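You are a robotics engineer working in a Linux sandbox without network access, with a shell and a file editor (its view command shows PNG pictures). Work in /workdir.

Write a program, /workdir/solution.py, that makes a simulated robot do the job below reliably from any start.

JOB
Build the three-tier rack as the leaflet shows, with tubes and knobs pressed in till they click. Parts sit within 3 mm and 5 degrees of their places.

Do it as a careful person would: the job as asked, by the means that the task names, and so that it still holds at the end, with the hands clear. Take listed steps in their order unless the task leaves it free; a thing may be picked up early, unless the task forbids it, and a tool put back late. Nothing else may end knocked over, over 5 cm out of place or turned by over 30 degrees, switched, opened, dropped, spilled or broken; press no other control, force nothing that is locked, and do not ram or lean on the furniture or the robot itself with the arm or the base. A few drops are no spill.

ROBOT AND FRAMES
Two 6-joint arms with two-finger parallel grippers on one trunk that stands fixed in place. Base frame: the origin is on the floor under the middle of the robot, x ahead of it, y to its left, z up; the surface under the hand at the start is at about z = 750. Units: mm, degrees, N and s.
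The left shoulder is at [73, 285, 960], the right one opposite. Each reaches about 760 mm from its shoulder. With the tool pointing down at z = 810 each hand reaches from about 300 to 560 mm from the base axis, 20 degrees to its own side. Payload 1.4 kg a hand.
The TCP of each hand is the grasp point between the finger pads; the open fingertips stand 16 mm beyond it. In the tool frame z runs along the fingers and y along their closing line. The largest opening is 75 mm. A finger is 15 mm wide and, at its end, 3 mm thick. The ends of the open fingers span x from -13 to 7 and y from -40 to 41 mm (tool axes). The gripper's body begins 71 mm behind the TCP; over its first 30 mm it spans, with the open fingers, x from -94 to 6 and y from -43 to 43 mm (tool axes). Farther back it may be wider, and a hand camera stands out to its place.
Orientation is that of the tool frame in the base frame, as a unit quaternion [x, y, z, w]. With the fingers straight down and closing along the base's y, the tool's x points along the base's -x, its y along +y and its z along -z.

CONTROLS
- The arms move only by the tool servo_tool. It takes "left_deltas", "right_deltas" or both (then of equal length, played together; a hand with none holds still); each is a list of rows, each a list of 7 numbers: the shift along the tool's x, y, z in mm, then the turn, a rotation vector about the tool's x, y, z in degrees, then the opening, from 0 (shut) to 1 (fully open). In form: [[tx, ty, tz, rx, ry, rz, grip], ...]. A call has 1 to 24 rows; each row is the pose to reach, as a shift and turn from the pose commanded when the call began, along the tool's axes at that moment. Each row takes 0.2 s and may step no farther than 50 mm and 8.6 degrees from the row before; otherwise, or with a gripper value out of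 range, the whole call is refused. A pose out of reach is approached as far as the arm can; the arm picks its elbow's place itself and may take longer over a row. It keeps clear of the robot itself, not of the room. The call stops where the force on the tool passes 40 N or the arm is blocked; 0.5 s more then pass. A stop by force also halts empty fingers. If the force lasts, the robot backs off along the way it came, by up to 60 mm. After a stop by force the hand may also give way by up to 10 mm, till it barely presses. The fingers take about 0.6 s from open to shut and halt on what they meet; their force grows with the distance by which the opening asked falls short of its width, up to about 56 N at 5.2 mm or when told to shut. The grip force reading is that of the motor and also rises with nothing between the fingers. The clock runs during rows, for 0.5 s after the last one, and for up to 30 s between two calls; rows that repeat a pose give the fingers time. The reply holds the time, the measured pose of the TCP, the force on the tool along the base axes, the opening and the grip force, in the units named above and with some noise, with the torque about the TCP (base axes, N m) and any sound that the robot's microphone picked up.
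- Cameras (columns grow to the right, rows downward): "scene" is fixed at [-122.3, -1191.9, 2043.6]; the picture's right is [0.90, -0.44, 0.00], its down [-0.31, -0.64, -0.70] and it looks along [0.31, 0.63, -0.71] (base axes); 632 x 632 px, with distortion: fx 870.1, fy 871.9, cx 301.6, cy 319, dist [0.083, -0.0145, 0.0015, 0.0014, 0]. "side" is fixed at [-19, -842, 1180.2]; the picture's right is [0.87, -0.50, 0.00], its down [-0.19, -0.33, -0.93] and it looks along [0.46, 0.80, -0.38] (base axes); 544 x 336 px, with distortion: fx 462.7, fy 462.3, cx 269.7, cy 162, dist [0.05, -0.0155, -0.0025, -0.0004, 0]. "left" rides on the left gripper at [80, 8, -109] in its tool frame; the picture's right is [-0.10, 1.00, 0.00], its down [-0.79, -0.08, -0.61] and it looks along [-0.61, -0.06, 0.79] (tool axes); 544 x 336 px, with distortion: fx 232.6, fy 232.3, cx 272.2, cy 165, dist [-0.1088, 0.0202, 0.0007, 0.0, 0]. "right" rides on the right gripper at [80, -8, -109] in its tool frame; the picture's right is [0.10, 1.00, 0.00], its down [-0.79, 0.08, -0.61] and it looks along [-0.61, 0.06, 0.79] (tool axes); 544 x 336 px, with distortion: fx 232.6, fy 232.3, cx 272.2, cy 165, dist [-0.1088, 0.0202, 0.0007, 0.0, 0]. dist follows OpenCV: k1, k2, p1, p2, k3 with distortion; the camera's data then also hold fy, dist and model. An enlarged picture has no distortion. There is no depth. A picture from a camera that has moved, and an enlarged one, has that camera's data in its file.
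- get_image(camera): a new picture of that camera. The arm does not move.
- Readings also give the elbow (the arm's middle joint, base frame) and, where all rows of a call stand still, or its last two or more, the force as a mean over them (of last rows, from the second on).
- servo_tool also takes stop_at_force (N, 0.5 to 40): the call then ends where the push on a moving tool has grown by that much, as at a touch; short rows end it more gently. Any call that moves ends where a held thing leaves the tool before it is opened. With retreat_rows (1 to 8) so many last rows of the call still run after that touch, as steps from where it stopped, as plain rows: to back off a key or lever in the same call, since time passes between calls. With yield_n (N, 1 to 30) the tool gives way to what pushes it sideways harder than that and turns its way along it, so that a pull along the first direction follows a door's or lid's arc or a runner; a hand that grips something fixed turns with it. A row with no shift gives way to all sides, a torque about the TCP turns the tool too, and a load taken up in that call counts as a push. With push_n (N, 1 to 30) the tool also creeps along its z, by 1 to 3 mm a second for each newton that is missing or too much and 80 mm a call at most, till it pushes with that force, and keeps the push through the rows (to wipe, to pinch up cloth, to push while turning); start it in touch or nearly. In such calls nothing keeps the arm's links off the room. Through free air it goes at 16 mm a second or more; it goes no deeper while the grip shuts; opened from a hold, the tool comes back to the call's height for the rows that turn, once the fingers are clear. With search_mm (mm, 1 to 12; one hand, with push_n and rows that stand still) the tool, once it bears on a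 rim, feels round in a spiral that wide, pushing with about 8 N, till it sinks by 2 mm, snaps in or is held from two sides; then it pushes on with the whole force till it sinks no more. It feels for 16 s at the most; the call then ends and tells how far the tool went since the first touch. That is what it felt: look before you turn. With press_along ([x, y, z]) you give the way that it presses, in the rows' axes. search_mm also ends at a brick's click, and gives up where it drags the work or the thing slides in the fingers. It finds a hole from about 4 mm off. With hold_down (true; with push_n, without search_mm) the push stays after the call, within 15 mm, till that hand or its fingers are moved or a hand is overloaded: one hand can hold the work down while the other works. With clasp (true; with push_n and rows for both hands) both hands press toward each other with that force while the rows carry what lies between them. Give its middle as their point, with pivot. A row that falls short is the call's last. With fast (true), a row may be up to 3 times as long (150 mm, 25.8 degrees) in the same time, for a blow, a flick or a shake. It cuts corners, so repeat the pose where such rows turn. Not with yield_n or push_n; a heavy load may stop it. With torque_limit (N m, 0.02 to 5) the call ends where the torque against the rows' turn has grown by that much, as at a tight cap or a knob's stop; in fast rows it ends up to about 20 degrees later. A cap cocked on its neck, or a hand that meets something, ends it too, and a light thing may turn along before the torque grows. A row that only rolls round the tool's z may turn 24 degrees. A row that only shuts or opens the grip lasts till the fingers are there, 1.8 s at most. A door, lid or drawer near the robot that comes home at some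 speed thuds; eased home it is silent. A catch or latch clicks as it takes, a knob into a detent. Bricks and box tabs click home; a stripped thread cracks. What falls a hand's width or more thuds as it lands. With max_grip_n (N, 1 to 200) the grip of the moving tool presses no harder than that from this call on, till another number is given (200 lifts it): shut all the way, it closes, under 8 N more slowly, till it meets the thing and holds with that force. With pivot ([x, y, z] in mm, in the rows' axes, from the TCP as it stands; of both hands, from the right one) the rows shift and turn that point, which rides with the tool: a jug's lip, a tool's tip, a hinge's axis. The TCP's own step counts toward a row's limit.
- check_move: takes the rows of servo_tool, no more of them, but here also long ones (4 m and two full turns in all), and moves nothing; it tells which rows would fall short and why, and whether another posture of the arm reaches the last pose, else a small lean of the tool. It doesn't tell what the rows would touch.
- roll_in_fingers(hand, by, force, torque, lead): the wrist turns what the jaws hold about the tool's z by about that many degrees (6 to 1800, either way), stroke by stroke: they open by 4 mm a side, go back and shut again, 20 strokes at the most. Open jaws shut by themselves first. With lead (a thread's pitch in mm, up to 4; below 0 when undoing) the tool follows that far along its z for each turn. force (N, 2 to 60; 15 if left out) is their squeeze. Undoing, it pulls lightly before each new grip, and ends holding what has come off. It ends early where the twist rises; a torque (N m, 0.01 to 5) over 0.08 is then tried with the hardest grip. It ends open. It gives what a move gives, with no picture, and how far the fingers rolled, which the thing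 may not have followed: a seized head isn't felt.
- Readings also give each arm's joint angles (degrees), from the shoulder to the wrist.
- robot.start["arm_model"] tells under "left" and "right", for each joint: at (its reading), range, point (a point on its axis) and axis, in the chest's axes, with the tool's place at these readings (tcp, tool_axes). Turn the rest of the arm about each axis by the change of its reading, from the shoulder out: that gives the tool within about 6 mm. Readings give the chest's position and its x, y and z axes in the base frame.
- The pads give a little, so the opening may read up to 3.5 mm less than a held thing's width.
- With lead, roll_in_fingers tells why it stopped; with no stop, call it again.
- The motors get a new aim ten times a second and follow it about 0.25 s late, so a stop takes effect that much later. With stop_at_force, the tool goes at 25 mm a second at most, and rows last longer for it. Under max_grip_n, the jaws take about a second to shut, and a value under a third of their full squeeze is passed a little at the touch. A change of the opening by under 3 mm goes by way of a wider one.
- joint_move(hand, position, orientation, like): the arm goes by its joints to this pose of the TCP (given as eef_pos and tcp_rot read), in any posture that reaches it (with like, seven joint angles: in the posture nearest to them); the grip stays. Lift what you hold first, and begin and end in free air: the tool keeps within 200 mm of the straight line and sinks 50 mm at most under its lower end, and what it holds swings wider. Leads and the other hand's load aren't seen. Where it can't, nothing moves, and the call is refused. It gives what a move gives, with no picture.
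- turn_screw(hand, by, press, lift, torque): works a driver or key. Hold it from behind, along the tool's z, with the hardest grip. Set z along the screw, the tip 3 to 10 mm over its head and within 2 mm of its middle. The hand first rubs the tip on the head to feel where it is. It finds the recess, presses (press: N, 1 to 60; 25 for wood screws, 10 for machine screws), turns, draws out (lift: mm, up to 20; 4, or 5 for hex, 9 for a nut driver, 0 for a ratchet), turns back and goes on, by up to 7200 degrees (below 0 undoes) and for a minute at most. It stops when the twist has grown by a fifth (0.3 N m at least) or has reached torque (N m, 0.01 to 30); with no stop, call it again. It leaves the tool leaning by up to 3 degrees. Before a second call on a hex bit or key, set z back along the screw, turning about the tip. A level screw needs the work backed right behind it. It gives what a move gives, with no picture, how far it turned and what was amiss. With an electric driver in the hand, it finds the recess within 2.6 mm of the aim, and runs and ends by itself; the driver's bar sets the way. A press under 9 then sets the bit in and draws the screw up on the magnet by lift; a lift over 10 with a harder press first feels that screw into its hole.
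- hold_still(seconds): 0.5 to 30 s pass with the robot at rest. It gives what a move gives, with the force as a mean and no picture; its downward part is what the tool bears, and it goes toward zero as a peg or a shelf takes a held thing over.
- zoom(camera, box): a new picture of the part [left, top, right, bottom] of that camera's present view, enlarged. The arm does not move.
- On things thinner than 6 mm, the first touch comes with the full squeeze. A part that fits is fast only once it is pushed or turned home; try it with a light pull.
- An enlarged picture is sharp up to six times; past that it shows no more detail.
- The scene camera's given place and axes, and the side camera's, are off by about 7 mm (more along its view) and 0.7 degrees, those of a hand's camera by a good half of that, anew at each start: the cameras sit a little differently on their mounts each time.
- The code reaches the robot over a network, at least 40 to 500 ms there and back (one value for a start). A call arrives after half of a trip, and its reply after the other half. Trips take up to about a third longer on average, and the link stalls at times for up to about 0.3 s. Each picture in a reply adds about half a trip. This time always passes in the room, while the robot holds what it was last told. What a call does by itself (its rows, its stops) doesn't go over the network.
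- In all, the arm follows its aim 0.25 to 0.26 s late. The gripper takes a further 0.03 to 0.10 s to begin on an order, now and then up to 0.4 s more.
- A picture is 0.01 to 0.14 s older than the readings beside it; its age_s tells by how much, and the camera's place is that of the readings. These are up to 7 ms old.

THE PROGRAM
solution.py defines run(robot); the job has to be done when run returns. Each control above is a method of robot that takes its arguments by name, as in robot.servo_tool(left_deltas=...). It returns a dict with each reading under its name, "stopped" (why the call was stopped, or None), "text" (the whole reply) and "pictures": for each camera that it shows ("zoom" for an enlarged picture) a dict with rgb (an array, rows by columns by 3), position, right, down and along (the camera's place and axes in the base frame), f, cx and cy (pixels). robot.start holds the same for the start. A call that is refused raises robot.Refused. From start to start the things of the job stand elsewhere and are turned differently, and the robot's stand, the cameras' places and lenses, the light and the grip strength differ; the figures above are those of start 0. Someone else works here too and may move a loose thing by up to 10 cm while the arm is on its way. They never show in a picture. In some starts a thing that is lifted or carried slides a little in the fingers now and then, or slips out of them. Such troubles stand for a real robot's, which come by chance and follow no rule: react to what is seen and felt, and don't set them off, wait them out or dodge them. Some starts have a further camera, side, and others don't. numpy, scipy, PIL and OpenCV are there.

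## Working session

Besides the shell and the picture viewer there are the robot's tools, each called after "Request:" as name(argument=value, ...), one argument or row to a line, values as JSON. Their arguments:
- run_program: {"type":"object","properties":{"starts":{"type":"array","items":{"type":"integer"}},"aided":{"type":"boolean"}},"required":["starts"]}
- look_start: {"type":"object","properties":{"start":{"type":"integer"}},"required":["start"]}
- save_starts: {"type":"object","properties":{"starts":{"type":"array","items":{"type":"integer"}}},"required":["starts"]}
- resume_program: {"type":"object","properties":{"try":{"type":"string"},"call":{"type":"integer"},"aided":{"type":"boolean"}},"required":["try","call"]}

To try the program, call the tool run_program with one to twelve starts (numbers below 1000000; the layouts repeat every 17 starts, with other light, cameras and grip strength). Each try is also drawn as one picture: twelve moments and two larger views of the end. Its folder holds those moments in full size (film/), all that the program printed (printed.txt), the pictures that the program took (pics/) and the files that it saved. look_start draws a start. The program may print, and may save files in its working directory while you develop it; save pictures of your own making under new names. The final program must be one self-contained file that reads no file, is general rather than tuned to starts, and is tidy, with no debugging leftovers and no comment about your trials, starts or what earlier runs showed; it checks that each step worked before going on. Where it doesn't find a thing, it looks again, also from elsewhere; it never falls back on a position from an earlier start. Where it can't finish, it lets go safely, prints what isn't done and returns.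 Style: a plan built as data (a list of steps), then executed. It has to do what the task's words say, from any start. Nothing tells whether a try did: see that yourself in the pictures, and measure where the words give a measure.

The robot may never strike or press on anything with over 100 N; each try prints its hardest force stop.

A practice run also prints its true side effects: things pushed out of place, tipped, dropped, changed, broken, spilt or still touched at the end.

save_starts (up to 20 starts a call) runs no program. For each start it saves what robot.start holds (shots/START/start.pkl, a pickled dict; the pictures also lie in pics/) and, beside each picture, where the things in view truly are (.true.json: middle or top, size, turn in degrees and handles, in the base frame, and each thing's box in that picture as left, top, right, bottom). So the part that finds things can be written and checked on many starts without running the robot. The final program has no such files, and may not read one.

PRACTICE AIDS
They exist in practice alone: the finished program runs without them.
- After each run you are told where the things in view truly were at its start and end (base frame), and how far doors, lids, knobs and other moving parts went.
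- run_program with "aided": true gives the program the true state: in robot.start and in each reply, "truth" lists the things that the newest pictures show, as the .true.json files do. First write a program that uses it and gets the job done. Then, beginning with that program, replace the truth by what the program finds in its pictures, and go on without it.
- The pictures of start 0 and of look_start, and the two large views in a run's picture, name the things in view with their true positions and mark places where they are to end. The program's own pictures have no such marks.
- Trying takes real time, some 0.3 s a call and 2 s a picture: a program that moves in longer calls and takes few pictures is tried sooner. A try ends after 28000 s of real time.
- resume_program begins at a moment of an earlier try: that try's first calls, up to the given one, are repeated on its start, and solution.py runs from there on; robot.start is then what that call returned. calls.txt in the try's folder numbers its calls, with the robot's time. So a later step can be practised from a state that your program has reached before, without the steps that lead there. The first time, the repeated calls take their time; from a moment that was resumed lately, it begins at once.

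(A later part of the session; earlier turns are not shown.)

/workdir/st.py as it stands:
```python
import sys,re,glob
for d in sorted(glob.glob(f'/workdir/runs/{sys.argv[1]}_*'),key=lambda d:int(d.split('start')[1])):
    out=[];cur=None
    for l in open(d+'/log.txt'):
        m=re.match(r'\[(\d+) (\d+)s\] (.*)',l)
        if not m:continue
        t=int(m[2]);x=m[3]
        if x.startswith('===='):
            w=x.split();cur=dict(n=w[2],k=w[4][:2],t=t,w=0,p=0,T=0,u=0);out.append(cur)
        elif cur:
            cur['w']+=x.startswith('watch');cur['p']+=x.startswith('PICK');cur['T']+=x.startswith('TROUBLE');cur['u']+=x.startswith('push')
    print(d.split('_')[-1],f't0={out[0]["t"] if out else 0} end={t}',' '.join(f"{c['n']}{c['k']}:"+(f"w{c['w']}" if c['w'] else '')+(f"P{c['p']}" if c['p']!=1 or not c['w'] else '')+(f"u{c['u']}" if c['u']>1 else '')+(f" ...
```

```bash
cd /workdir; python3 st.py 021; for s in 18 21 25; do echo == $s; awk '/STEP 22/{f=1} f' runs/021_start$s/log.txt | grep -v "  fit\|travel" | cut -c1-230 | sed 's/  */ /g' | head -34; done
```

```text
start18 t0=120 end=1341 0cu:P1 2gr:P1 3cu:P1 5di:w7 6tu:w6 7tu:w7 8tu:w5 9tu:w5 10pi:w7P2 11di:w5P3T2 12tu:w5 13tu:w5 14tu:w5 15tu:w5 16cr:w5 17di:w8 18kn:w5 19kn:w5 20kn:w6 21kn:w5 22cu:w37T7
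start19 t0=112 end=1166 1kn:P1 2gr:P1 3cu:P2 5di:w7 6tu:w7 7tu:w5 8tu:w5 9tu:w5 10pi:w5 11di:w8 12tu:w5 13tu:w5 14tu:w5 15tu:w4 16cr:w6 17di:w6 18kn:w5 19kn:w4 20kn:w5 21kn:P1T7
start21 t0=118 end=1433 0cu:P1 1kn:P1 2gr:P1 3cu:P2 5di:w7 6tu:w4 7tu:w5 8tu:w7 9tu:w4 10pi:w7 11di:w5P2 12tu:w4 13tu:w5 14tu:w4 15tu:w4 16cr:w8 17di:w11P2T1 18kn:w6 19kn:w4 20kn:w4 21kn:w5 22cu:w6 23cu:w45T7
start23 t0=208 end=3081 2gr:P1 3cu:P1 4kn:P3 5di:w13 6tu:w6 7tu:w7 8tu:w6 9tu:w7 10pi:w6 11di:w7 12tu:w6 13tu:w5 14tu:w4 15tu:w4 16cr:w10 17di:w8 18kn:w5 19kn:w5 20kn:w5 21kn:P0T7
start24 t0=156 end=1285 0cu:P1 1kn:P1 2gr:P1 3cu:P1 4kn:P3T1 5di:w6 6tu:w5 7tu:w5 8tu:w5 9tu:w4 10pi:w5 11di:w5P3 12tu:w5 13tu:w6 14tu:w5 15tu:w4 16cr:w5 17di:w8P2T1 18kn:w5 19kn:w5P2 20kn:w4 21kn:w5P2 22cu:w7 23cu:w7
start25 t0=95 end=1259 0cu:P1 1kn:P1 2gr:P1 5di:w6 6tu:w6 7tu:w5 8tu:w5 9tu:w5 10pi:w6 11di:w5 12tu:w4 13tu:w5 14tu:w4 15tu:w5 16cr:w5 17di:w6P2T1 18kn:w4 19kn:w6 20kn:w5 21kn:w5P2T1 22cu:w47P3T6 23cu:P0T7
== 18
[801 1122s] ======== STEP 22 fill_seat cup 2
[801 1122s] PICK cup at [ 566.7 270. 774.4] left cost 5.0 pick [ 542.8 269.8 792.8] hd -0 lean 37 place [ 262.8 147.2 1018.8] hd -30 lean 37 seat
[803 1128s] grip left 64 63.4 miss [-0.3 1.4 -0.7 -0. -0.2 0.1]
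[809 1136s] grip left 0 44.9 miss [-0.4 0.1 -0. 0.3 0.1 0. ]
[812 1139s] picked True open 44.9 inhand [ 1.4 0.1 -1.5 -0. -0.3 0.1]
[817 1153s] watch 2 [[-44.9 0.4 38.3] [-44.8 0.4 37.9]] rot [ 0.7 -1. 0.2] miss [-0.2 -0.9 -1.7] inhand [ 2.5 0.2 -1.9 -0.2 -0.1 0.5] aim [ 0. 0.]
[821 1157s] watch 2 [[-24.3 1.1 18.5] [-24.7 1.2 18.9]] rot [-0.6 0.3 -0.7] miss [ 0.9 -0.1 -1.9] inhand [ 2.7 -0. -1.9 0.3 -0.1 0.5] aim [ 0. 0.]
[824 1161s] watch 2 [[-6.7 -0.3 8.7] [-6.7 -0.3 8.5]] rot [ 0.2 2.1 0.1] miss [ 5.8 -3.4 6.7] inhand [ 2.6 -0.1 -1.9 0.4 0. 0.5] aim [ 0. 0.]
[827 1163s] watch 2 [[-6.8 -0.6 6.6] [-6.8 -0.6 6.3]] rot [ 0.5 2.4 -0.1] miss [ 6.4 -5.2 7.4] inhand [ 2.7 -0.1 -1.9 0.4 -0.1 0.5] aim [ 0. 0.]
[830 1166s] watch 2 [[-6.7 -0.8 5.1] [-6.7 -0.8 5. ]] rot [ 0.1 1.9 -0. ] miss [ 7.6 -3.7 7.8] inhand [ 2.6 -0.1 -1.9 0.4 -0.1 0.5] aim [ 0. 0.]
[830 1166s] TROUBLE Trouble('the cup does not get to the tray') fill_seat|carry_out|run|enter|move_in
[836 1175s] watch 2 [[-38.3 -2. 37.4] [-38.5 -2. 37. ]] rot [ 0.7 1.1 -0.4] miss [-0.1 2. 0.9] inhand [ 2.7 0.1 -1.9 0.1 -0.1 0.5] aim [ 0. 0.]
[840 1180s] watch 2 [[-25. 0.8 18. ] [-24.8 0.8 18.1]] rot [-0.2 -0.3 0.3] miss [ 1.3 -0.2 -1.8] inhand [ 3. -0.1 -2. 0.4 -0.2 0.6] aim [ 0. 0.]
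[844 1183s] watch 2 [[-23.4 -0.1 16.3] [-23.7 -0.1 16.4]] rot [-0.3 -0.2 -0.5] miss [-0.1 0.1 -0.3] inhand [ 2.8 -0.2 -2. 0.6 -0.1 0.8] aim [ 0. 0.]
[847 1187s] watch 2 [[-6.7 -2.7 7.3] [-6.8 -2.7 7.2]] rot [ 0.2 1.9 -0.1] miss [ 5.5 -2.3 7.4] inhand [ 2.8 -0.1 -2. 0.4 -0.1 0.6] aim [ 0. 0.]
[850 1190s] watch 2 [[-6.7 -2.3 5.7] [-6.7 -2.3 5.6]] rot [ 0. 1.6 0. ] miss [ 7.3 -2.2 8.2] inhand [ 2.7 -0.1 -2. 0.4 -0.2 0.5] aim [ 0. 0.]
[853 1192s] watch 2 [[-7. -1.7 3.9] [-7.2 -1.7 3.8]] rot [ 0.1 3. -0.4] miss [10. -4.7 9.3] inhand [ 2.7 -0.1 -2. 0.3 -0.1 0.5] aim [ 0. 0.]
[853 1192s] TROUBLE Trouble('the cup does not get to the tray') fill_seat|carry_out|run|enter|move_in
[859 1203s] watch 2 [[-37.8 -0.8 41. ] [-37.9 -0.8 40.6]] rot [ 0.7 -0.2 -0.2] miss [ 0.9 -0.1 -1.6] inhand [ 2.5 -0. -1.9 0.2 -0.1 0.9] aim [ 0. 0.]
[863 1206s] watch 2 [[-24.7 -0.2 18.5] [-24.9 -0.2 18.6]] rot [-0.2 0.4 -0.4] miss [ 1.3 0.1 -2. ] inhand [ 2.9 -0.2 -2. 0.5 -0.1 0.8] aim [ 0. 0.]
[867 1210s] watch 2 [[-24.4 0.2 16.4] [-24.3 0.2 16.3]] rot [ 0.1 0.1 0.2] miss [ 0.2 -0.1 -0.2] inhand [ 2.9 -0.2 -2. 0.6 -0.1 0.7] aim [ 0. 0.]
[870 1217s] watch 2 [[-6.8 -2.5 7.9] [-6.8 -2.5 7.9]] rot [-0.1 1.6 0.1] miss [ 5.6 -2.2 6.8] inhand [ 2.8 -0.1 -2. 0.5 -0.3 0.7] aim [ 0. 0.]
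[873 1220s] watch 2 [[-6.8 -1.7 5.2] [-6.7 -1.7 5.4]] rot [-0.4 1.4 0.1] miss [ 6.5 -2.3 7.9] inhand [ 2.8 -0.2 -2. 0.5 -0.2 0.5] aim [ 0. 0.]
[876 1223s] watch 2 [[-7. -1.2 3.7] [-7.1 -1.2 3.7]] rot [ 0. 2.7 -0.2] miss [ 9.8 -5. 9.7] inhand [ 2.7 -0.2 -2. 0.4 -0.2 0.5] aim [ 0. 0.]
[876 1223s] TROUBLE Trouble('the cup does not get to the tray') fill_seat|carry_out|run|enter|move_in
[882 1233s] watch 2 [[-36.6 0.3 41.7] [-36.6 0.3 41.3]] rot [ 0.6 0.1 -0.1] miss [ 1.2 -0.9 -1.7] inhand [ 2.6 -0. -1.9 0.3 -0.1 0.9] aim [ 0. 0.]
[886 1236s] watch 2 [[-24.5 0.2 18.8] [-24.8 0.2 18.7]] rot [ 0. 0.5 -0.4] miss [ 0.6 -0.3 -1.9] inhand [ 2.9 -0.2 -2. 0.5 -0.1 0.8] aim [ 0. 0.]
[889 1240s] watch 2 [[-6.8 -0.7 7.7] [-6.8 -0.7 7.5]] rot [ 0.4 1.8 0. ] miss [ 4.3 -3.2 6.6] inhand [ 2.8 -0.1 -2. 0.5 -0.3 0.7] aim [ 0. 0.]
[892 1243s] watch 2 [[-6.8 -0.6 6. ] [-6.7 -0.6 5.8]] rot [ 0.3 1.4 0.1] miss [ 6.9 -3.4 7.4] inhand [ 2.7 -0.2 -2. 0.4 -0.2 0.5] aim [ 0. 0.]
[895 1246s] watch 2 [[-6.9 -0.4 4.7] [-6.9 -0.4 4.7]] rot [ 0. 2.5 0.1] miss [ 9.5 -5. 9.1] inhand [ 2.7 -0.2 -2. 0.4 -0.2 0.5] aim [ 0. 0.]
[895 1246s] TROUBLE Trouble('the cup does not get to the tray') fill_seat|carry_out|run|enter|move_in
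[901 1256s] watch 2 [[-35.9 -0.7 41.8] [-36. -0.7 41.6]] rot [ 0.4 0.4 -0.2] miss [ 1. 0.4 -1.6] inhand [ 2.7 -0.1 -2. 0.3 -0.2 0.8] aim [ 0. 0.]
[905 1259s] watch 2 [[-24.2 -0. 18.8] [-24.4 -0. 18.8]] rot [-0. 0.2 -0.5] miss [ 0.4 0.2 -2.1] inhand [ 2.9 -0.2 -2. 0.6 -0.1 0.8] aim [ 0. 0.]
[908 1263s] watch 2 [[-6.8 -0.7 8.1] [-6.8 -0.7 7.9]] rot [ 0.4 2. -0. ] miss [ 3.8 -2.9 5.6] inhand [ 2.8 -0.1 -2. 0.4 -0.3 0.5] aim [ 0. 0.]
== 21
[825 1154s] ======== STEP 22 fill_seat cup 2
[825 1154s] PICK cup at [ 259.7 -134.2 777.6] right cost 1.4 pick [ 277.7 -148.4 797. ] hd 60 lean 25 place [ 420.7 -80.7 1019.4] hd 45 lean 26 seat
[827 1160s] grip right 22 22.3 miss [-0.8 -1.5 2.1 0.3 -0.3 -0.1]
[834 1168s] grip right 0 2.0 miss [ 1.2 0.8 0.2 -0.1 0.1 0.1]
[837 1172s] picked True open 2.0 inhand [ 0.1 1.9 -1.8 0. -0.1 0.3]
[841 1178s] watch 2 [[-44.3 1.1 35.9] [-43.9 1.1 35.5]] rot [ 0.8 -0.4 0.7] miss [ 1. -0.2 1.8] inhand [ 0.4 1.3 -2.1 -0.1 0.2 -0.4] aim [ 0. 0.]
[845 1182s] watch 2 [[-23.6 -0.2 14.9] [-23.4 -0.2 14.6]] rot [ 0.4 0.1 0.3] miss [-0.1 -0.7 0.6] inhand [ 0.5 1.3 -2.2 -0.3 0.2 -0.5] aim [ 0. 0.]
[848 1186s] watch 2 [[ 0.6 0.3 16.6] [ 0.6 0.3 16.5]] rot [ 0.2 -0. 0. ] miss [-1. 1. 0.6] inhand [ 0.6 1.2 -2.2 -0.2 0.3 -0.6] aim [ 0. 0.]
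[851 1189s] watch 2 [[ 0.6 -0.3 5.6] [ 0.7 -0.3 5.4]] rot [ 0.4 0. 0.1] miss [-0.8 0.6 -0.2] inhand [ 0.5 1.3 -2.2 -0.3 0.2 -0.6] aim [ 0. 0.]
[854 1191s] watch 2 [[ 0.7 -0.6 0.4] [ 0.5 -0.6 0.6]] rot [-0.4 0.2 -0.3] miss [-1.1 1. -2.6] inhand [ 0.4 1.2 -2.3 -0.1 0.1 -0.6] aim [ 0. 0.]
[856 1194s] grip right 12 11.9 miss [-0. -0.7 0.3 -0. 0. -0.1]
[859 1196s] watch 2 [[-0.3 -0.5 0.3] [-0.2 -0.5 0. ]] rot [ 0.4 -2.1 0.2] miss [ 1. 1. 1.7] inhand aim [ 0. 0.]
[859 1196s] ======== STEP 23 fill_seat cup 2
[859 1196s] PICK cup at [ 369.2 496.3 774.7] left cost 4.9 pick [ 349. 484.3 793.5] hd 29 lean 36 place [ 259.5 84.6 1019.6] hd -45 lean 37 seat
[861 1203s] grip left 64 63.7 miss [-0.9 1.1 1.2 0.2 -0.2 0.3]
[867 1211s] grip left 0 45.2 miss [-0.1 -1.6 0.4 -0.4 0.4 -0.2]
[870 1214s] picked True open 45.2 inhand [ 0.4 0.2 -2.1 -0.4 -0.1 0.3]
[874 1222s] watch 2 [[-44.7 1.9 36.5] [-44.9 1.9 36.6]] rot [-0.1 0.1 -0.4] miss [-1.5 -1.9 1.2] inhand [ 2. -0. -2.7 -0.2 -0.3 0.6] aim [ 0. 0.]
[878 1226s] watch 2 [[-24.5 3.2 17.6] [-24.6 3.2 17.7]] rot [-0.1 0.1 -0.1] miss [-1.3 -2.5 -1.5] inhand [ 1.9 -0.1 -2.7 -0.1 -0.3 0.6] aim [ 0. 0.]
[882 1230s] watch 2 [[-24.5 0.6 16.2] [-24.4 0.6 16.2]] rot [ 0. -0.3 0.2] miss [ 0.1 -0.3 -0.1] inhand [ 1.8 -0.2 -2.7 -0.2 -0.4 0.6] aim [ 0. 0.]
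[885 1234s] watch 2 [[-6.7 -1.7 7.7] [-6.6 -1.7 7.7]] rot [-0.1 1.9 0.1] miss [ 4.1 -3.7 7.9] inhand [ 1.6 -0.1 -2.6 0. -0.3 0.6] aim [ 0. 0.]
[888 1236s] watch 2 [[-6.7 -1.3 5. ] [-6.7 -1.3 5.1]] rot [-0.2 2. 0. ] miss [ 6.2 -5.4 9. ] inhand [ 1.7 0. -2.7 -0.1 -0.3 0.5] aim [ 0. 0.]
[891 1239s] watch 2 [[-7. -1. 2.8] [-6.9 -1. 2.8]] rot [-0. 2.7 0.1] miss [ 8.1 -6.5 10.4] inhand [ 1.8 0. -2.7 -0.2 -0.3 0.4] aim [ 0. 0.]
[891 1239s] TROUBLE Trouble('the cup does not get to the tray') fill_seat|carry_out|run|enter|move_in
[897 1249s] watch 2 [[-42.4 -0.2 38.2] [-42.7 -0.2 38.1]] rot [ 0.2 0.2 -0.5] miss [ 0.5 -2.3 0.8] inhand [ 2. -0.1 -2.7 -0.1 -0.2 0.5] aim [ 0. 0.]
[901 1253s] watch 2 [[-24.2 3.5 16.9] [-24.1 3.5 16.9]] rot [ 0.1 -0.1 0.2] miss [-0.9 -1.8 -0.9] inhand [ 1.8 -0.1 -2.7 -0. -0.3 0.5] aim [ 0. 0.]
[905 1256s] watch 2 [[-24.5 0.9 15.9] [-24.6 0.9 15.9]] rot [ 0.1 0.2 -0.1] miss [-0.3 -1.1 0.2] inhand [ 1.8 -0.2 -2.7 -0. -0.4 0.6] aim [ 0. 0.]
[908 1260s] watch 2 [[-6.7 -1. 7. ] [-6.6 -1. 7. ]] rot [-0.1 1.4 0.1] miss [ 3.3 -3.4 6.9] inhand [ 1.7 -0.1 -2.7 0. -0.3 0.6] aim [ 0. 0.]
[911 1263s] watch 2 [[-6.9 -1. 5.5] [-6.9 -1. 5.5]] rot [ 0. 3.2 -0. ] miss [ 9. -7.9 10. ] inhand [ 1.7 -0.1 -2.7 0.1 -0.2 0.5] aim [ 0. 0.]
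[914 1265s] watch 2 [[-7. -0.5 2.5] [-7.1 -0.5 2.5]] rot [-0. 3.6 -0. ] miss [ 8.5 -8.1 11.1] inhand [ 1.8 -0.1 -2.8 0.1 -0.2 0.6] aim [ 0. 0.]
[914 1265s] TROUBLE Trouble('the cup does not get to the tray') fill_seat|carry_out|run|enter|move_in
[920 1275s] watch 2 [[-42.5 1. 37.7] [-42.7 1. 37.4]] rot [ 0.5 0.3 -0.5] miss [-0.2 -2.2 0.4] inhand [ 1.9 -0.1 -2.7 0. -0.2 0.7] aim [ 0. 0.]
[924 1279s] watch 2 [[-24.9 2.9 16.8] [-24.8 2.9 16.7]] rot [ 0.2 -0.3 0.1] miss [-0.7 -2.2 0.1] inhand [ 1.9 -0.2 -2.7 0. -0.4 0.6] aim [ 0. 0.]
[928 1282s] watch 2 [[-23.5 0.2 14.8] [-23.5 0.2 14.8]] rot [-0. 0.1 -0. ] miss [-0.3 0.3 1.2] inhand [ 1.7 -0.1 -2.7 0.2 -0.3 0.6] aim [ 0. 0.]
== 25
[753 934s] ======== STEP 22 fill_seat cup 2
[753 934s] PICK cup at [ 353.6 574.2 772.3] left cost 6.3 pick [ 342.1 553.9 790.9] hd 60 lean 32 place [ 229.7 59.4 1019.6] hd -29 lean 31 seat
[755 941s] grip left 64 64.3 miss [ 1.6 0. 1.3 0. -0.3 -0.2]
[760 946s] grip left 0 45.0 miss [ 0.4 -0.4 -0.5 0.1 -0.1 0.2]
[763 950s] picked True open 45.0 inhand [-1. -0.1 -0.2 0.2 -0.2 0.6]
[769 965s] watch 2 [[-42.3 -1.3 33.9] [-42.6 -1.3 33.2]] rot [ 1.2 0.6 -0.4] miss [-2.2 -0. 1.8] inhand [ 0. 0. -0.6 -0.1 -0.2 0.5] aim [ 0. 0.]
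[773 968s] watch 2 [[-22.7 1.2 18.8] [-22.7 1.2 19.3]] rot [-0.8 0. -0. ] miss [-0.2 0.7 -3. ] inhand [ 0.2 -0.2 -0.8 0.3 -0.3 0.7] aim [ 0. 0.]
[777 974s] watch 2 [[-23.3 0.3 16.5] [-23.3 0.3 16.5]] rot [ 0. -0.1 -0. ] miss [-0.8 0.2 -0.3] inhand [ 0.5 -0.2 -0.8 0.3 -0.4 0.5] aim [ 0. 0.]
[780 977s] watch 2 [[-6.5 -1.6 10.6] [-6.6 -1.6 10.4]] rot [ 0.4 1.2 -0.2] miss [ 4.4 -2.7 5.7] inhand [ 0.3 -0.1 -0.7 0.1 -0.1 0.5] aim [ 0. 0.]
[783 979s] watch 2 [[-6.6 -0.8 7.4] [-6.7 -0.8 7.3]] rot [ 0.3 2. -0.3] miss [ 6.6 -3.4 6.4] inhand [ 0.2 -0.1 -0.7 0.2 -0.1 0.6] aim [ 0. 0.]
[786 981s] watch 2 [[-6.7 0.1 6.2] [-6.9 0.1 6. ]] rot [ 0.5 3. -0.3] miss [ 9.5 -6. 7.9] inhand [ 0.2 -0.2 -0.7 0.2 -0.2 0.6] aim [ 0. 0.]
[786 981s] TROUBLE Trouble('the cup does not get to the tray') fill_seat|carry_out|run|enter|move_in
[792 989s] watch 2 [[-41. -1.3 37.5] [-41. -1.3 37.2]] rot [ 0.7 0.8 0. ] miss [ 0.5 -0.2 -1.4] inhand [ 0.2 -0. -0.7 -0. -0.3 0.6] aim [ 0. 0.]
[796 996s] watch 2 [[-23.7 0.4 18.4] [-23.8 0.4 18.7]] rot [-0.4 0.1 -0.2] miss [-0. -0.1 -2. ] inhand [ 0.4 -0.1 -0.8 0.2 -0.3 0.6] aim [ 0. 0.]
[799 1000s] watch 2 [[-6.6 -1.1 10.1] [-6.7 -1.1 10. ]] rot [ 0.1 1.3 -0.2] miss [ 4.5 -3.1 5.2] inhand [ 0.3 -0.2 -0.7 0.3 -0.1 0.6] aim [ 0. 0.]
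[802 1002s] watch 2 [[-6.7 0.4 8.8] [-6.9 0.4 8.7]] rot [ 0.3 2.8 -0.4] miss [ 8.5 -6. 6.2] inhand [ 0.2 -0.2 -0.7 0.3 -0.3 0.5] aim [ 0. 0.]
[805 1003s] watch 2 [[-6.7 0.9 8. ] [-6.9 0.9 7.8]] rot [ 0.3 2.6 -0.4] miss [ 9.2 -6.8 6.4] inhand [ 0.2 -0.2 -0.7 0.3 -0.3 0.6] aim [ 0. 0.]
[805 1003s] TROUBLE Trouble('the cup does not get to the tray') fill_seat|carry_out|run|enter|move_in
[811 1011s] watch 2 [[-41.3 0. 37.4] [-41.2 0. 36.9]] rot [ 0.9 0.6 0.2] miss [ 0.3 -1. -0.8] inhand [ 0.1 0. -0.7 -0.1 -0.3 0.4] aim [ 0. 0.]
[815 1016s] watch 2 [[-22.5 0.9 17.9] [-22.8 0.9 18.2]] rot [-0.7 0.3 -0.5] miss [-1. -0.1 -1.9] inhand [ 0.4 -0.2 -0.9 0.3 -0.3 0.6] aim [ 0. 0.]
[819 1019s] watch 2 [[-24.1 0.6 17.1] [-24. 0.6 17.1]] rot [ 0. -0. 0.2] miss [-0.5 -0.3 -0.6] inhand [ 0.4 -0.1 -0.8 0.3 -0.4 0.4] aim [ 0. 0.]
[822 1022s] watch 2 [[-6.6 -1.6 9.8] [-6.7 -1.6 9.8]] rot [-0. 0.9 -0.1] miss [ 4.9 -2.8 5.3] inhand [ 0.4 -0.1 -0.7 0.2 -0.1 0.5] aim [ 0. 0.]
[825 1024s] watch 2 [[-6.5 -0.3 8.4] [-6.9 -0.3 8.2]] rot [ 0.3 2.4 -0.8] miss [ 9. -5.7 7.5] inhand [ 0.2 -0.2 -0.7 0.2 -0.2 0.6] aim [ 0. 0.]
[828 1025s] watch 2 [[-6.7 -0.1 7.3] [-7. -0.1 6.9]] rot [ 0.6 2.9 -0.5] miss [ 9.8 -5.9 6.9] inhand [ 0.2 -0.2 -0.7 0.2 -0.3 0.5] aim [ 0. 0.]
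[828 1025s] TROUBLE Trouble('the cup does not get to the tray') fill_seat|carry_out|run|enter|move_in
[834 1033s] watch 2 [[-41.4 -0.1 36.8] [-41.3 -0.1 36.4]] rot [ 0.8 0.7 0.2] miss [ 0.1 -1.1 -0.7] inhand [ 0.1 0.1 -0.7 -0.2 -0.5 0.5] aim [ 0. 0.]
[838 1038s] watch 2 [[-23.5 1.3 18.8] [-23.5 1.3 19.2]] rot [-0.7 0. -0.1] miss [-0.8 -0.6 -2.4] inhand [ 0.4 -0.1 -0.8 0.2 -0.3 0.4] aim [ 0. 0.]
[842 1040s] watch 2 [[-23.5 0.7 16.9] [-23.6 0.7 17. ]] rot [-0.2 -0.2 -0.2] miss [-0.5 -0.4 -0.8] inhand [ 0.6 -0.1 -0.8 0.3 -0.4 0.5] aim [ 0. 0.]
[845 1044s] watch 2 [[-6.5 -2. 9.2] [-6.6 -2. 9.1]] rot [ 0.2 1.1 -0.2] miss [ 4.9 -2.6 6.3] inhand [ 0.3 -0.1 -0.8 0.2 -0.2 0.5] aim [ 0. 0.]
[848 1046s] watch 2 [[-6.6 -0.4 7.2] [-6.9 -0.4 6.8]] rot [ 0.6 2.8 -0.4] miss [ 9.1 -5.2 8.1] inhand [ 0.1 -0.2 -0.7 0.2 -0.3 0.5] aim [ 0. 0.]
[851 1047s] watch 2 [[-6.8 -0. 6.4] [-6.9 -0. 6. ]] rot [ 0.6 2.5 -0.2] miss [ 8.5 -5.3 7.5] inhand [ 0.3 -0.2 -0.8 0.2 -0.3 0.5] aim [ 0. 0.]
[851 1047s] TROUBLE Trouble('the cup does not get to the tray') fill_seat|carry_out|run|enter|move_in
[863 1070s] grip left 54 54.0 miss [-0.5 0.6 -0.4 -0. 0. 0. ]
[865 1072s] PICK cup at [ 331. 589.5 773.6] left cost 10.7 pick [ 341.2 569.1 791.3] hd 29 lean 44 place [ 237.1 59.9 1020.3] hd -120 lean 44 seat
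```

```bash
cd /workdir; for s in 18 21 24 25; do echo == $s; grep -B22 -m1 "divider is not between" runs/021_start$s/log.txt | grep -v travel | cut -c1-170 | sed 's/  */ /g' | tail -17; done
```

```text
== 18
[374 533s] watch 2 [[-0.3 0.1 -0. ] [-0. 0.1 0.2] [-0.3 -0.5 0. ] [-0. -0.5 0.3]] rot [-0.2 0. 0.2] miss [ 1.1 -0.5 -1.5] inhand aim [ 0. 0.]
[374 533s] ======== STEP 11 fill_seat divider 1
[374 533s] PICK divider at [ 294.8 -217. 780.5] right cost 4.2 pick [ 292. -216.9 796. ] hd 2 lean 21 place [ 359.4 88. 911.9] hd 60 lean 21 seat
[376 539s] grip right 22 21.4 miss [ 0.7 0.7 -0.8 -0.1 0.5 0.3]
[377 539s] fit206 r0 0.06s s2.3 divider 0.70[0.72/149] [ 292.7 -217.5 768.1] col 0.54
[382 546s] fit207 r0 0.03s s2.8 divider 0.44[0.45/147] [ 291.2 -216.3 763.5] col 0.58
[382 546s] fit208 r1 0.05s s3.6 divider 0.62[0.64/149] [ 294.9 -215.9 761.3] col 0.60
[382 546s] fit209 r0 0.04s s2.5 divider 0.62[0.64/149] [ 294.7 -215.9 759.7] col 0.60
[382 546s] fit210 r0 0.06s s3.0 divider 0.63[0.65/149] [ 294.6 -215.8 759.8] col 0.60
[382 546s] fit211 r0 0.05s s3.0 divider 0.60[0.62/149] [ 294.9 -215.9 759.6] col 0.60
[382 546s] fit212 r1 0.05s s2.5 divider 0.61[0.63/149] [ 294.8 -215.9 759.7] col 0.60
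[382 546s] fit213 r0 0.06s s4.3 divider 0.62[0.63/149] [ 294.6 -215.7 759.7] col 0.60
[382 546s] fit214 r0 0.06s s4.4 divider 0.53[0.55/149] [ 294.9 -216. 759.7] col 0.60
[382 546s] fit215 r2 0.05s s2.5 divider 0.63[0.65/149] [ 294.8 -215.9 759.7] col 0.60
[382 546s] fit216 r0 0.05s s4.9 divider 0.26[0.27/115] [ 289.2 -212.6 768. ] col 0.44
[382 546s] fit217 r0 0.06s s1.1 divider 0.15[0.16/112] [ 286.1 -214.3 768.8] col 0.19
[383 549s] TROUBLE Trouble('the divider is not between the fingers') fill_seat|carry_out|pick
== 21
[612 879s] fit286 r0 0.52s s0.4 cream 0.76[0.63/217, 0.85/342] tube 0.85[0.89/85] tube 0.74[0.79/64] tube 0.81[0.92/30] tube 0.78[0.82/77] pink 0.76[0.77/286] [ 340.8 
[612 879s] watch 2 [[-0. -0. 15.1] [-0.2 -0. 15.3] [-0. 0.3 14.6] [-0.2 0.3 14.8]] rot [-0.1 -0.2 -0.1] miss [-0.1 0.1 1.2] inhand [ 2.9 -0.2 -1.9 -0.2 -0.3 -0.2]
[615 882s] fit287 r0 0.30s s0.4 cream 0.78[0.67/219, 0.86/340] tube 0.81[0.86/68] tube 0.80[0.86/53] tube 0.82[0.97/22] tube 0.82[0.87/60] pink 0.74[0.75/263] [ 341. 
[615 882s] watch 2 [[-0.5 0. 6.1] [-0.5 0. 6.3] [-0.5 0.2 5.6] [-0.5 0.2 5.9]] rot [-0.2 -0.2 -0. ] miss [-0.2 0.6 0.3] inhand [ 2.9 -0.2 -1.8 -0.1 -0.2 -0.2]
[618 884s] fit288 r0 0.38s s0.5 cream 0.77[0.66/218, 0.84/339] tube 0.81[0.87/57] tube 0.78[0.84/47] tube 0.67[0.84/16] tube 0.89[0.96/49] pink 0.76[0.77/223] [ 340. 
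[618 884s] watch 2 [[ 0.1 0.3 0.4] [ 0.3 0.3 0.8] [ 0.2 -0.1 2. ] [ 0.4 -0.1 2.4]] rot [-0.3 0.5 0.1] miss [ 0.6 0.1 -3. ] inhand [ 2.9 -0.1 -1.7 -0. -0.2 -0.2]
[621 886s] fit289 r0 0.39s s0.4 cream 0.76[0.66/218, 0.83/339] tube 0.80[0.86/57] tube 0.79[0.86/47] tube 0.76[0.95/16] tube 0.89[0.96/49] pink 0.75[0.76/220] [ 339.9 
[621 886s] watch 2 [[ 0.2 0.3 0.4] [ 0.3 0.3 0.7] [ 0.2 -0. 2.1] [ 0.3 -0. 2.4]] rot [-0.2 0.5 0.1] miss [ 0.3 -0.1 -3.4] inhand [ 3.1 -0.1 -1.6 -0. -0.3 -0.2]
[623 891s] grip left 24 23.5 miss [-0.3 -0.1 -0.5 0.2 -0. 0.1]
[626 893s] fit290 r0 0.29s s0.8 cream 0.77[0.66/280, 0.84/458] tube 0.75[0.80/57] tube 0.80[0.88/42] tube 0.69[0.88/15] tube 0.90[0.98/46] pink 0.76[0.78/216] [ 340.5 
[626 893s] watch 2 [[ 0.2 0.1 0.3] [ 0.2 0.1 0.3] [ 0.2 0.3 0.3] [ 0.2 0.3 0.3]] rot [ 0. 0. -0.] miss [ 0.2 -1.4 0.6] inhand aim [ 0. 0.]
[626 893s] ======== STEP 17 fill_seat divider 2
[626 893s] PICK divider at [ 337.4 -300.6 788. ] right cost 0.5 pick [ 334. -300.7 803.2] hd 0 lean 26 place [ 338. 0.7 1025.5] hd 45 lean 26 seat
[628 898s] grip right 22 21.4 miss [-0.5 0.7 1.7 0.3 -0.4 0.1]
[629 898s] fit291 r0 0.03s s0.9 divider 0.71[0.73/132] [ 338.6 -300.6 763.6] col 0.42
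[632 902s] fit292 r0 0.03s s2.5 divider 0.78[0.80/139] [ 344.2 -299.4 759.6] col 0.48
[633 905s] TROUBLE Trouble('the divider is not between the fingers') fill_seat|carry_out|pick
== 24
[711 894s] fit474 r0 0.56s s1.6 cream 0.76[0.89/315, 0.68/483] tube 0.76[0.80/78] tube 0.91[0.99/47] tube 0.68[0.62/67, 0.81/53] tube 0.74[0.79/89, 0.72/71] pink 0.63[0
[711 894s] watch 2 [[ 1.9 -0.3 34.8] [ 1.9 -0.3 35.5] [ 2. -0.3 30.7] [ 2. -0.3 31.4]] rot [-0.5 -1.4 0. ] miss [ 2.2 -0. 2.9] inhand [ 0.7 -0.1 -0.2 0.1 -0. -0.1]
[715 897s] fit475 r0 0.34s s0.8 cream 0.76[0.85/337, 0.70/491] tube 0.76[0.81/63] tube 0.88[1.00/30] tube 0.82[0.86/56, 0.86/34] tube 0.85[0.88/79, 0.87/60] pink 0.66[0
[715 897s] watch 2 [[ 0.4 -0.7 15.4] [ 0.2 -0.7 15.6] [ 0.4 -0.3 14.6] [ 0.2 -0.3 14.8]] rot [-0.1 -0.3 -0.1] miss [ 0.1 -0.4 -0.2] inhand [ 0.7 -0.1 -0.4 0.2 -0.1 -0.1]
[718 899s] fit476 r0 0.33s s0.5 cream 0.78[0.87/326, 0.74/492] tube 0.65[0.71/43] tube 0.79[0.96/19] tube 0.85[0.96/45, 0.79/24] tube 0.76[0.82/67, 0.73/43] pink 0.62[0
[718 899s] watch 2 [[ 0.6 0. 4.9] [ 0.4 0. 5. ] [ 0.6 0.4 4.3] [ 0.4 0.4 4.4]] rot [-0.1 -0.2 -0.1] miss [ 0.5 0.1 0.5] inhand [ 0.7 -0.1 -0.3 0.2 -0.1 -0.1]
[721 902s] fit477 r0 0.33s s0.4 cream 0.76[0.86/324, 0.71/492] tube 0.62[0.70/33] tube 0.70[0.92/13] tube 0.85[0.98/44, 0.73/18] tube 0.86[0.88/58, 0.93/28] pink 0.61[0
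[721 902s] watch 2 [[ 0.2 0.1 0.3] [ 0. 0.1 0.2] [ 0.2 0.5 0.3] [ 0. 0.5 0.2]] rot [ 0.1 0. -0.1] miss [ 0.3 0.4 -2.1] inhand [ 0.7 -0.1 -0.3 0.1 -0.1 -0.1]
[723 905s] grip left 24 23.3 miss [-0.1 -0.7 0.1 0.1 0.2 -0. ]
[726 907s] fit478 r0 0.61s s0.7 cream 0.76[0.79/499, 0.74/512] tube 0.64[0.72/32] tube 0.70[0.92/13] tube 0.70[0.82/11, 0.79/18] tube 0.80[0.79/34, 0.93/27] pink 0.61[0
[726 907s] watch 2 [[ 0.4 0.1 0.1] [ 0.1 0.1 0.1] [ 0.4 0.6 0.1] [ 0.1 0.6 0.2]] rot [-0.1 0. -0.2] miss [ 1. 0.7 1. ] inhand aim [ 0. 0.]
[726 907s] ======== STEP 17 fill_seat divider 2
[726 907s] PICK divider at [ 341.3 -284. 794. ] right cost 0.7 pick [ 337.8 -284. 809.2] hd 0 lean 26 place [ 340.5 5.3 1025.3] hd 60 lean 26 seat
[728 912s] grip right 22 21.2 miss [ 0.6 3.6 -0.1 0.3 -0. 0.3]
[729 912s] fit479 r0 0.03s s0.9 divider 0.69[0.71/130] [ 341.4 -285.3 769.7] col 0.69
[736 920s] fit480 r0 0.03s s3.8 divider 0.74[0.76/147] [ 345.6 -284.3 762.2] col 0.74
[737 922s] TROUBLE Trouble('the divider is not between the fingers') fill_seat|carry_out|pick
== 25
[532 661s] fit196 r0 0.50s s3.1 cream 0.70[0.79/223, 0.66/485] tube 0.73[0.78/56] tube 0.79[0.86/51] tube 0.63[0.66/74] tube 0.70[0.74/69] pink 0.60[0.47/69, 0.66/214] 
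[532 661s] watch 2 [[ 1.1 0.1 36.9] [ 0.8 0.2 34.8] [ 1.1 0.7 39.8] [ 0.8 0.7 37.7]] rot [ 1.5 1. -0.2] miss [-0.1 -0.8 0.1] inhand [-0.4 -0.1 -0.6 -0.
[536 664s] fit197 r0 0.48s s0.8 cream 0.72[0.79/225, 0.68/490] tube 0.74[0.83/34] tube 0.76[0.87/29] tube 0.75[0.81/55] tube 0.72[0.78/57] pink 0.60[0.49/79, 0.66/213] 
[536 664s] watch 2 [[ 0.3 -0.3 14.1] [ 0.2 -0.3 13.6] [ 0.3 -0.1 15.4] [ 0.2 -0.1 14.9]] rot [ 0.4 0.5 -0.1] miss [-0.7 0.6 0.8] inhand [-0.8 0.1 -1. -0.5 0.1 0.1]
[539 666s] fit198 r0 0.46s s0.4 cream 0.72[0.80/225, 0.68/491] tube 0.70[0.80/26] tube 0.67[0.79/21] tube 0.78[0.87/38] tube 0.77[0.84/42] pink 0.59[0.49/81, 0.65/211] 
[539 666s] watch 2 [[ 0.2 -0.2 5.5] [ 0.2 -0.2 4.9] [ 0.2 -0.3 7.1] [ 0.2 -0.3 6.5]] rot [ 0.5 0.5 0. ] miss [-1.1 0.1 0.3] inhand [-0.9 0.1 -1. -0.4 0.1 0.1]
[542 668s] fit199 r0 0.43s s0.7 cream 0.73[0.81/226, 0.70/492] tube 0.66[0.80/20] tube 0.67[0.84/16] tube 0.88[1.00/28] tube 0.77[0.89/27] pink 0.55[0.53/82, 0.58/123] 
[542 668s] watch 2 [[ 0.2 -0.6 1.4] [ 0.1 -0.6 0.8] [ 0.2 -0.4 0.4] [ 0.1 -0.4 -0.1]] rot [ 0.4 -0.3 -0.1] miss [-0.6 -0.8 -3.1] inhand [-0.9 0.1 -1.1 -0.5 0.1 0.1]
[544 672s] grip left 24 23.4 miss [ 1.5 -0.2 0.5 -0.2 -0.1 0.1]
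[547 674s] fit200 r0 0.50s s1.3 cream 0.72[0.75/313, 0.70/511] tube 0.70[0.83/20] tube 0.71[0.89/16] tube 0.81[0.93/27] tube 0.79[0.92/25] pink 0.60[0.65/55, 0.60/122] 
[547 674s] watch 2 [[-0.6 -0.7 0.5] [-0.8 -0.7 0.2] [-0.6 -0.3 0.2] [-0.8 -0.3 -0.1]] rot [ 0.2 -0.1 -0.1] miss [-0.5 -0.5 1.4] inhand aim [ 0. 0.]
[547 674s] ======== STEP 17 fill_seat divider 2
[547 674s] PICK divider at [ 288.9 -320.6 780.7] right cost 5.6 pick [ 287.5 -320.5 796.5] hd 1 lean 11 place [ 476.9 -247.9 809.4] hd 0 lean 12 TABLE
[549 679s] grip right 22 21.7 miss [-1.7 -0.8 2.5 -0.2 -0.3 0.2]
[550 679s] fit201 r0 0.04s s1.8 divider 0.71[0.73/149] [ 284.2 -320.6 765.5] col 0.63
[554 684s] fit202 r0 0.04s s2.6 divider 0.74[0.76/147] [ 287.6 -319.7 761.7] col 0.54
[555 686s] TROUBLE Trouble('the divider is not between the fingers') fill_seat|carry_out|pick
```

```bash
cd /workdir; for s in 19 23; do echo == $s; grep "part knob\|part cup\|missing\|PICK knob\|PICK cup\|TROUBLE\|site" runs/021_start$s/log.txt | cut -c1-190 | sed 's/  */ /g' | head -22; done
```

```text
== 19
[90 112s] part knob [ 354.9 67. 760.8] yaw 0.3 tilt 1.3 bottom 745.2
[90 112s] part knob [ 334.4 -188.7 774.2] yaw 0.0 tilt 0.8 bottom 758.7
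[90 112s] part knob [ 391.8 -153. 773.2] yaw -0.0 tilt 0.3 bottom 757.6
[90 112s] part cup [ 288.5 277. 773.1] yaw 107.1 tilt 9.1 bottom 745.1
[90 112s] part knob [ 562.2 42. 762.2] yaw -0.1 tilt 0.6 bottom 746.7
[90 112s] part cup [ 280.3 548.5 777.9] yaw 1.4 tilt 12.9 bottom 749.2
[90 112s] missing {}
[90 112s] site [ 330. 70. 796.] 150.0
[90 112s] ======== STEP 0 clear_site cup 2
[90 112s] ======== STEP 1 clear_site knob 2
[90 112s] PICK knob at [ 354.9 67. 760.8] left cost 3.1 pick [ 353. 68.6 779.3] hd -40 lean 20 place [ 392.8 583.2 785. ] hd 40 lean 21 TABLE
[130 189s] PICK cup at [ 280.3 548.5 777.9] left cost 5.6 pick [ 275. 552.8 797.4] hd 4 lean 17 place [ 528.3 255. 793.8] hd 0 lean 12 TABLE
[148 221s] PICK cup at [ 288.5 277. 773.1] left cost 5.4 pick [ 289.1 272.9 792.2] hd -74 lean 12 place [ 482.1 15. 793.5] hd -0 lean 21 TABLE
[652 836s] PICK knob at [ 334.4 -188.7 774.2] left cost 3.0 pick [ 332.5 -184.9 792.1] hd -60 lean 31 place [ 421.9 63.8 1042.9] hd -29 lean 31 seat
[690 887s] PICK knob at [ 395.7 587.3 769.8] left cost 2.6 pick [ 392.9 584.7 787.9] hd 40 lean 27 place [ 272.5 146.9 1043. ] hd -29 lean 26 seat
[720 927s] PICK knob at [ 391.8 -153. 773.2] left cost 5.1 pick [ 387.8 -151.7 791. ] hd -20 lean 31 place [ 383.7 -4.2 1043.1] hd -29 lean 31 seat
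[760 977s] PICK knob at [ 562.2 42. 762.2] right cost 5.7 pick [ 559.6 37.9 779.6] hd 60 lean 37 place [ 237.1 72.6 1042.2] hd 91 lean 37 seat
[771 986s] TROUBLE Trouble('there is no way to take a knob to its place') fill_seat|choose
[796 1010s] TROUBLE Trouble('there is no way to take a knob to its place') fill_seat|choose
[818 1034s] TROUBLE Trouble('there is no way to take a knob to its place') fill_seat|choose
[843 1058s] TROUBLE Trouble('there is no way to take a knob to its place') fill_seat|choose
[864 1082s] TROUBLE Trouble('there is no way to take a knob to its place') fill_seat|choose
== 23
[203 208s] part knob [ 416.4 -158.1 773. ] yaw 0.0 tilt 0.6 bottom 757.4
[203 208s] part knob [ 471.2 -324.9 768. ] yaw 0.0 tilt 0.1 bottom 752.5
[203 208s] part knob [435.2 -82.8 771. ] yaw -0.1 tilt 0.3 bottom 755.5
[203 208s] part cup [ 392.2 481.2 778.2] yaw -1.1 tilt 1.0 bottom 753.9
[203 208s] part cup [ 516.4 215.2 766.5] yaw 130.6 tilt 0.9 bottom 742.1
[203 208s] missing {'knob': 1}
[203 208s] site [ 330. 30. 796.] 150.0
[203 208s] ======== STEP 0 clear_site cup 2
[203 208s] ======== STEP 1 clear_site knob 2
[227 244s] PICK cup at [ 516.4 215.2 766.5] left cost 4.3 pick [ 517.4 214.2 786. ] hd -49 lean 20 place [497.5 -13.6 793.5] hd -30 lean 21 TABLE
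[250 277s] PICK knob at [ 416.4 -158.1 773. ] right cost 4.2 pick [ 413.5 -160.5 791.1] hd 40 lean 27 place [ 363.2 162. 784.7] hd 60 lean 26 TABLE
[275 346s] PICK knob at [435.2 -82.8 771. ] right cost 4.0 pick [434.4 -86.8 788.9] hd 80 lean 31 place [ 451.8 117.4 784.4] hd 40 lean 31 TABLE
[297 407s] PICK knob at [ 471.2 -324.9 768. ] right cost 5.7 pick [ 468. -326.1 786.2] hd 20 lean 26 place [ 406.5 -360. 784.7] hd 0 lean 26 TABLE
[847 1134s] PICK knob at [ 366.9 168.6 768.3] left cost 2.6 pick [ 363.8 170.8 786.2] hd -40 lean 30 place [ 419.5 26.9 1041. ] hd -29 lean 31 seat
[882 1183s] PICK knob at [ 457.3 120.7 767.8] left cost 2.1 pick [ 454.5 122.6 786. ] hd -40 lean 26 place [ 270.8 110.5 1041.7] hd -29 lean 26 seat
[915 1225s] PICK knob at [ 411.7 -360.8 765.2] right cost 2.9 pick [ 408.2 -359.4 783.4] hd -20 lean 27 place [ 382.3 -45.2 1041.6] hd 30 lean 26 seat
[1191 1529s] TROUBLE Trouble('no knob is to be seen') fill_seat|at_hand
[1430 1788s] TROUBLE Trouble('no knob is to be seen') fill_seat|at_hand
[1683 2047s] TROUBLE Trouble('no knob is to be seen') fill_seat|at_hand
[1930 2305s] TROUBLE Trouble('no knob is to be seen') fill_seat|at_hand
[2181 2558s] TROUBLE Trouble('no knob is to be seen') fill_seat|at_hand
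[2424 2821s] TROUBLE Trouble('no knob is to be seen') fill_seat|at_hand
```

```bash
cd /workdir; awk '/STEP 21/{f=1} f' runs/021_start19/log.txt | grep -v "travel" | cut -c1-150 | sed 's/  */ /g' | head -32; ls runs/021_start23 | grep -v "^f[0-9]\|state" ; ls runs/021_start23/film; ls runs/021_start23/pics | head -3;  ls runs/021_start23/pics | wc -l
```

```text
[760 977s] ======== STEP 21 fill_seat knob 2
[760 977s] PICK knob at [ 562.2 42. 762.2] right cost 5.7 pick [ 559.6 37.9 779.6] hd 60 lean 37 place [ 237.1 72.6 1042.2] hd 91 lean 37 
[763 986s] grip right 36 36.1 miss [-0.9 -0.8 -0.2 -0.4 0.5 0. ]
[764 986s] fit339 r0 0.04s s0.9 knob 0.00[0.00/68] [ 562.5 47.9 762.2] col 0.05
[764 986s] fit340 r1 0.04s s0.8 knob 0.00[0.00/68] [ 561.3 36.4 758.8] col 0.03
[764 986s] fit341 r0 0.04s s1.0 knob 0.00[0.00/67] [ 557. 42.6 764.3] col 0.03
[764 986s] fit342 r0 0.04s s1.0 knob 0.00[0.00/67] [ 554.7 42.1 762.7] col 0.03
[764 986s] fit343 r0 0.02s s1.0 knob 0.00[0.00/68] [ 553.7 37.7 758.2] col 0.02
[764 986s] fit344 r1 0.04s s0.9 knob 0.00[0.00/68] [ 566. 41. 764.2] col 0.05
[764 986s] fit345 r0 0.04s s0.7 knob 0.00[0.00/68] [ 566.3 41.7 762.8] col 0.05
[764 986s] fit346 r0 0.03s s0.6 knob 0.00[0.00/68] [ 558. 45.5 760.6] col 0.03
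[764 986s] fit347 r2 0.03s s1.6 knob 0.00[0.00/67] [ 573.9 33.7 760.8] col 0.05
[764 986s] fit348 r0 0.04s s1.6 knob 0.00[0.00/68] [ 571.4 31.1 763.7] col 0.05
[764 986s] fit349 r0 0.05s s1.2 knob 0.00[0.00/66] [ 560.3 42.8 766.9] col 0.05
[766 986s] fit351 r0 0.04s s1.9 knob 0.31[0.33/70] [ 609.8 11. 778.7] col 0.52
[767 986s] fit353 r0 0.04s s1.6 knob 0.24[0.26/70] [ 662.1 59. 762. ] col 0.13
[768 986s] fit355 r0 0.03s s1.4 knob 0.42[0.45/71] [674.9 -27.2 750.4] col 0.55
[769 986s] fit357 r0 0.04s s3.0 knob 0.22[0.23/70] [ 632.8 18.6 763.4] col 0.51
[770 986s] fit361 r0 0.04s s1.3 knob 0.37[0.39/68] [645.8 -38.1 773.4] col 0.41
[771 986s] fit364 r0 0.02s s0.1 knob 0.79[0.83/72] [ 626.2 23.5 757.3] col 0.97
[771 986s] picked False open 36.1 inhand 
[771 986s] TROUBLE Trouble('there is no way to take a knob to its place') fill_seat|choose
[774 992s] fit366 r0 0.04s s0.9 knob 0.40[0.44/44] [ 203.5 155.1 767.3] col 0.95
[777 998s] fit385 r0 0.04s s3.3 knob 0.46[0.48/72] [ 193. 111. 776.4] col 0.86
[778 998s] fit387 r0 0.04s s2.3 knob 0.35[0.37/60] [ 191. 123.1 760.3] col 0.84
[779 998s] fit390 r0 0.05s s1.4 knob 0.35[0.37/78] [197. -31.1 765.8] col 0.53
[782 1004s] fit396 r0 0.04s s0.8 knob 0.35[0.37/68] [ 656.7 75.2 765.9] col 0.44
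[783 1004s] fit398 r0 0.04s s2.0 knob 0.33[0.35/68] [ 686.1 67.7 752.9] col 0.49
[784 1004s] fit400 r0 0.04s s2.3 knob 0.33[0.34/68] [ 661.5 56.9 771.5] col 0.25
[785 1004s] fit403 r0 0.05s s1.4 knob 0.30[0.32/69] [ 694.9 65.4 759.5] col 0.56
[786 1004s] fit405 r0 0.03s s1.4 knob 0.39[0.41/76] [ 667.5 71.3 756.9] col 0.38
[787 1004s] fit409 r0 0.05s s1.5 knob 0.20[0.21/77] [ 656.2 70.3 764.4] col 0.35
calls.txt
film
film.png
log.txt
map.png
pics
printed.txt
rec.pkl
solution.py
00_0s.png
01_77s.png
02_126s.png
03_252s.png
04_578s.png
05_791s.png
06_1083s.png
07_1336s.png
08_1825s.png
09_2490s.png
10_2762s.png
11_3081s.png
000_left.json
000_left.png
000_right.json
3730
```

View /workdir/runs/021_start23/film.png

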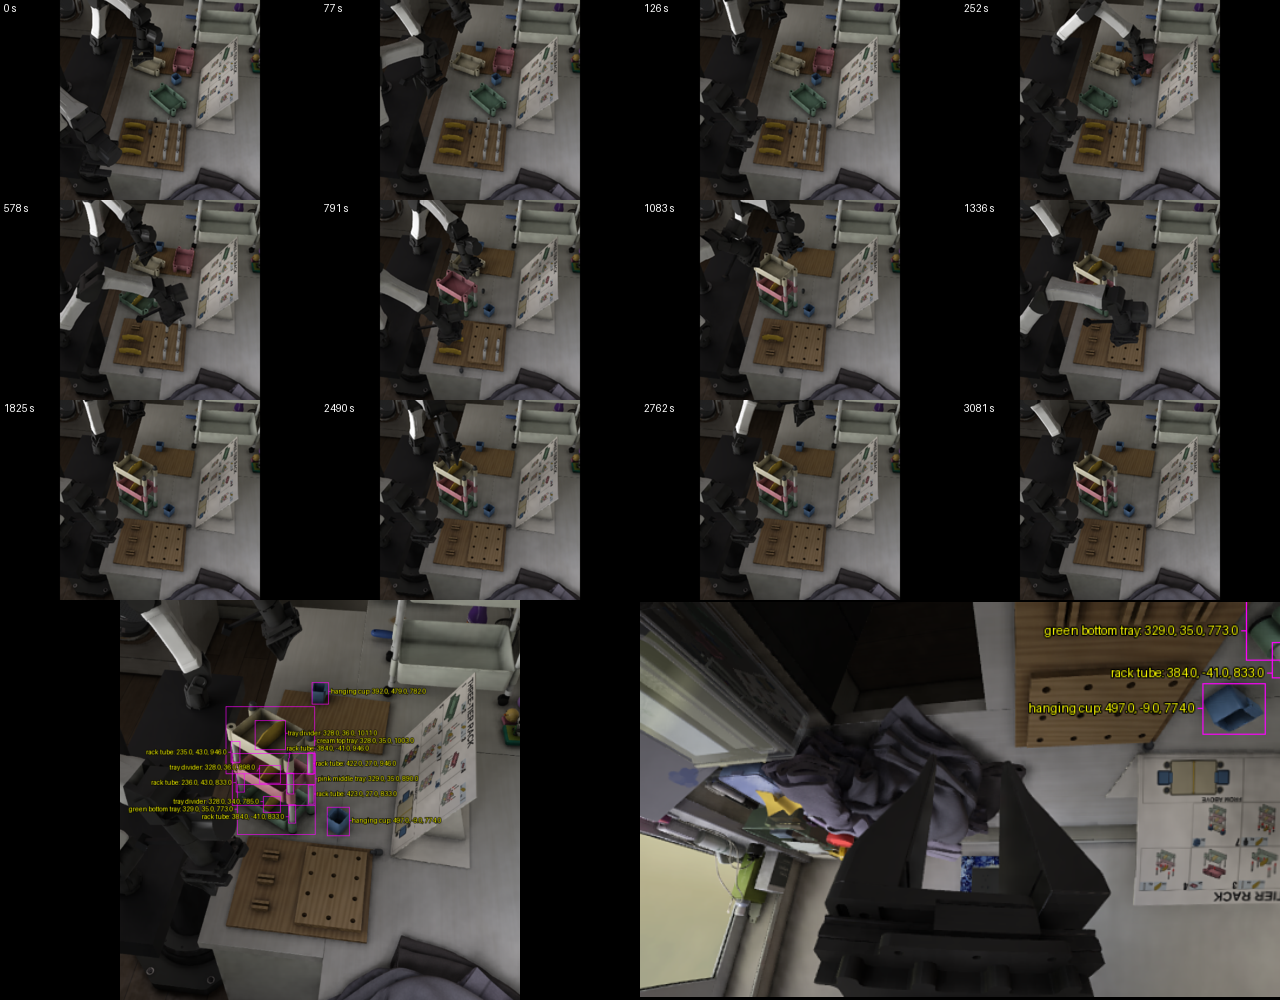

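```bash
cd /workdir; python3 - <<'E'
import cv2,numpy as np
d='runs/021_start23/film/'
ims=[cv2.imread(d+f) for f in ('00_0s.png','02_126s.png','11_3081s.png')]
print(ims[0].shape)
out=np.hstack([cv2.resize(i[330:540,220:470],None,fx=2,fy=2,interpolation=cv2.INTER_CUBIC) for i in ims])
cv2.imwrite('/tmp/w/a.png',(255*(out/255)**.6).astype(np.uint8))
E
grep " knob " runs/021_start23/log.txt | grep fit | awk -F'knob ' '{print $2}' | sed 's/\[[0-9.]*\/[0-9]*\]//; s/[][]//g' | awk '$2>560 && $2<640 && $3>-130 && $3<-50' | sort -rn | head -8
```

```text
(400, 640, 3)
0.65 607.8 -92.5 752.6 col 0.89
0.65 603.9 -92.5 756.1 col 0.96
0.65 603.5 -92.9 756.7 col 0.96
0.65 603.2 -92.6 756.7 col 0.96
0.64 608.2 -89.1 748.6 col 0.94
0.64 607.9 -89.5 749.3 col 0.96
0.64 603.5 -92.8 756.2 col 0.97
0.63 603.3 -92.8 756.3 col 0.96
```

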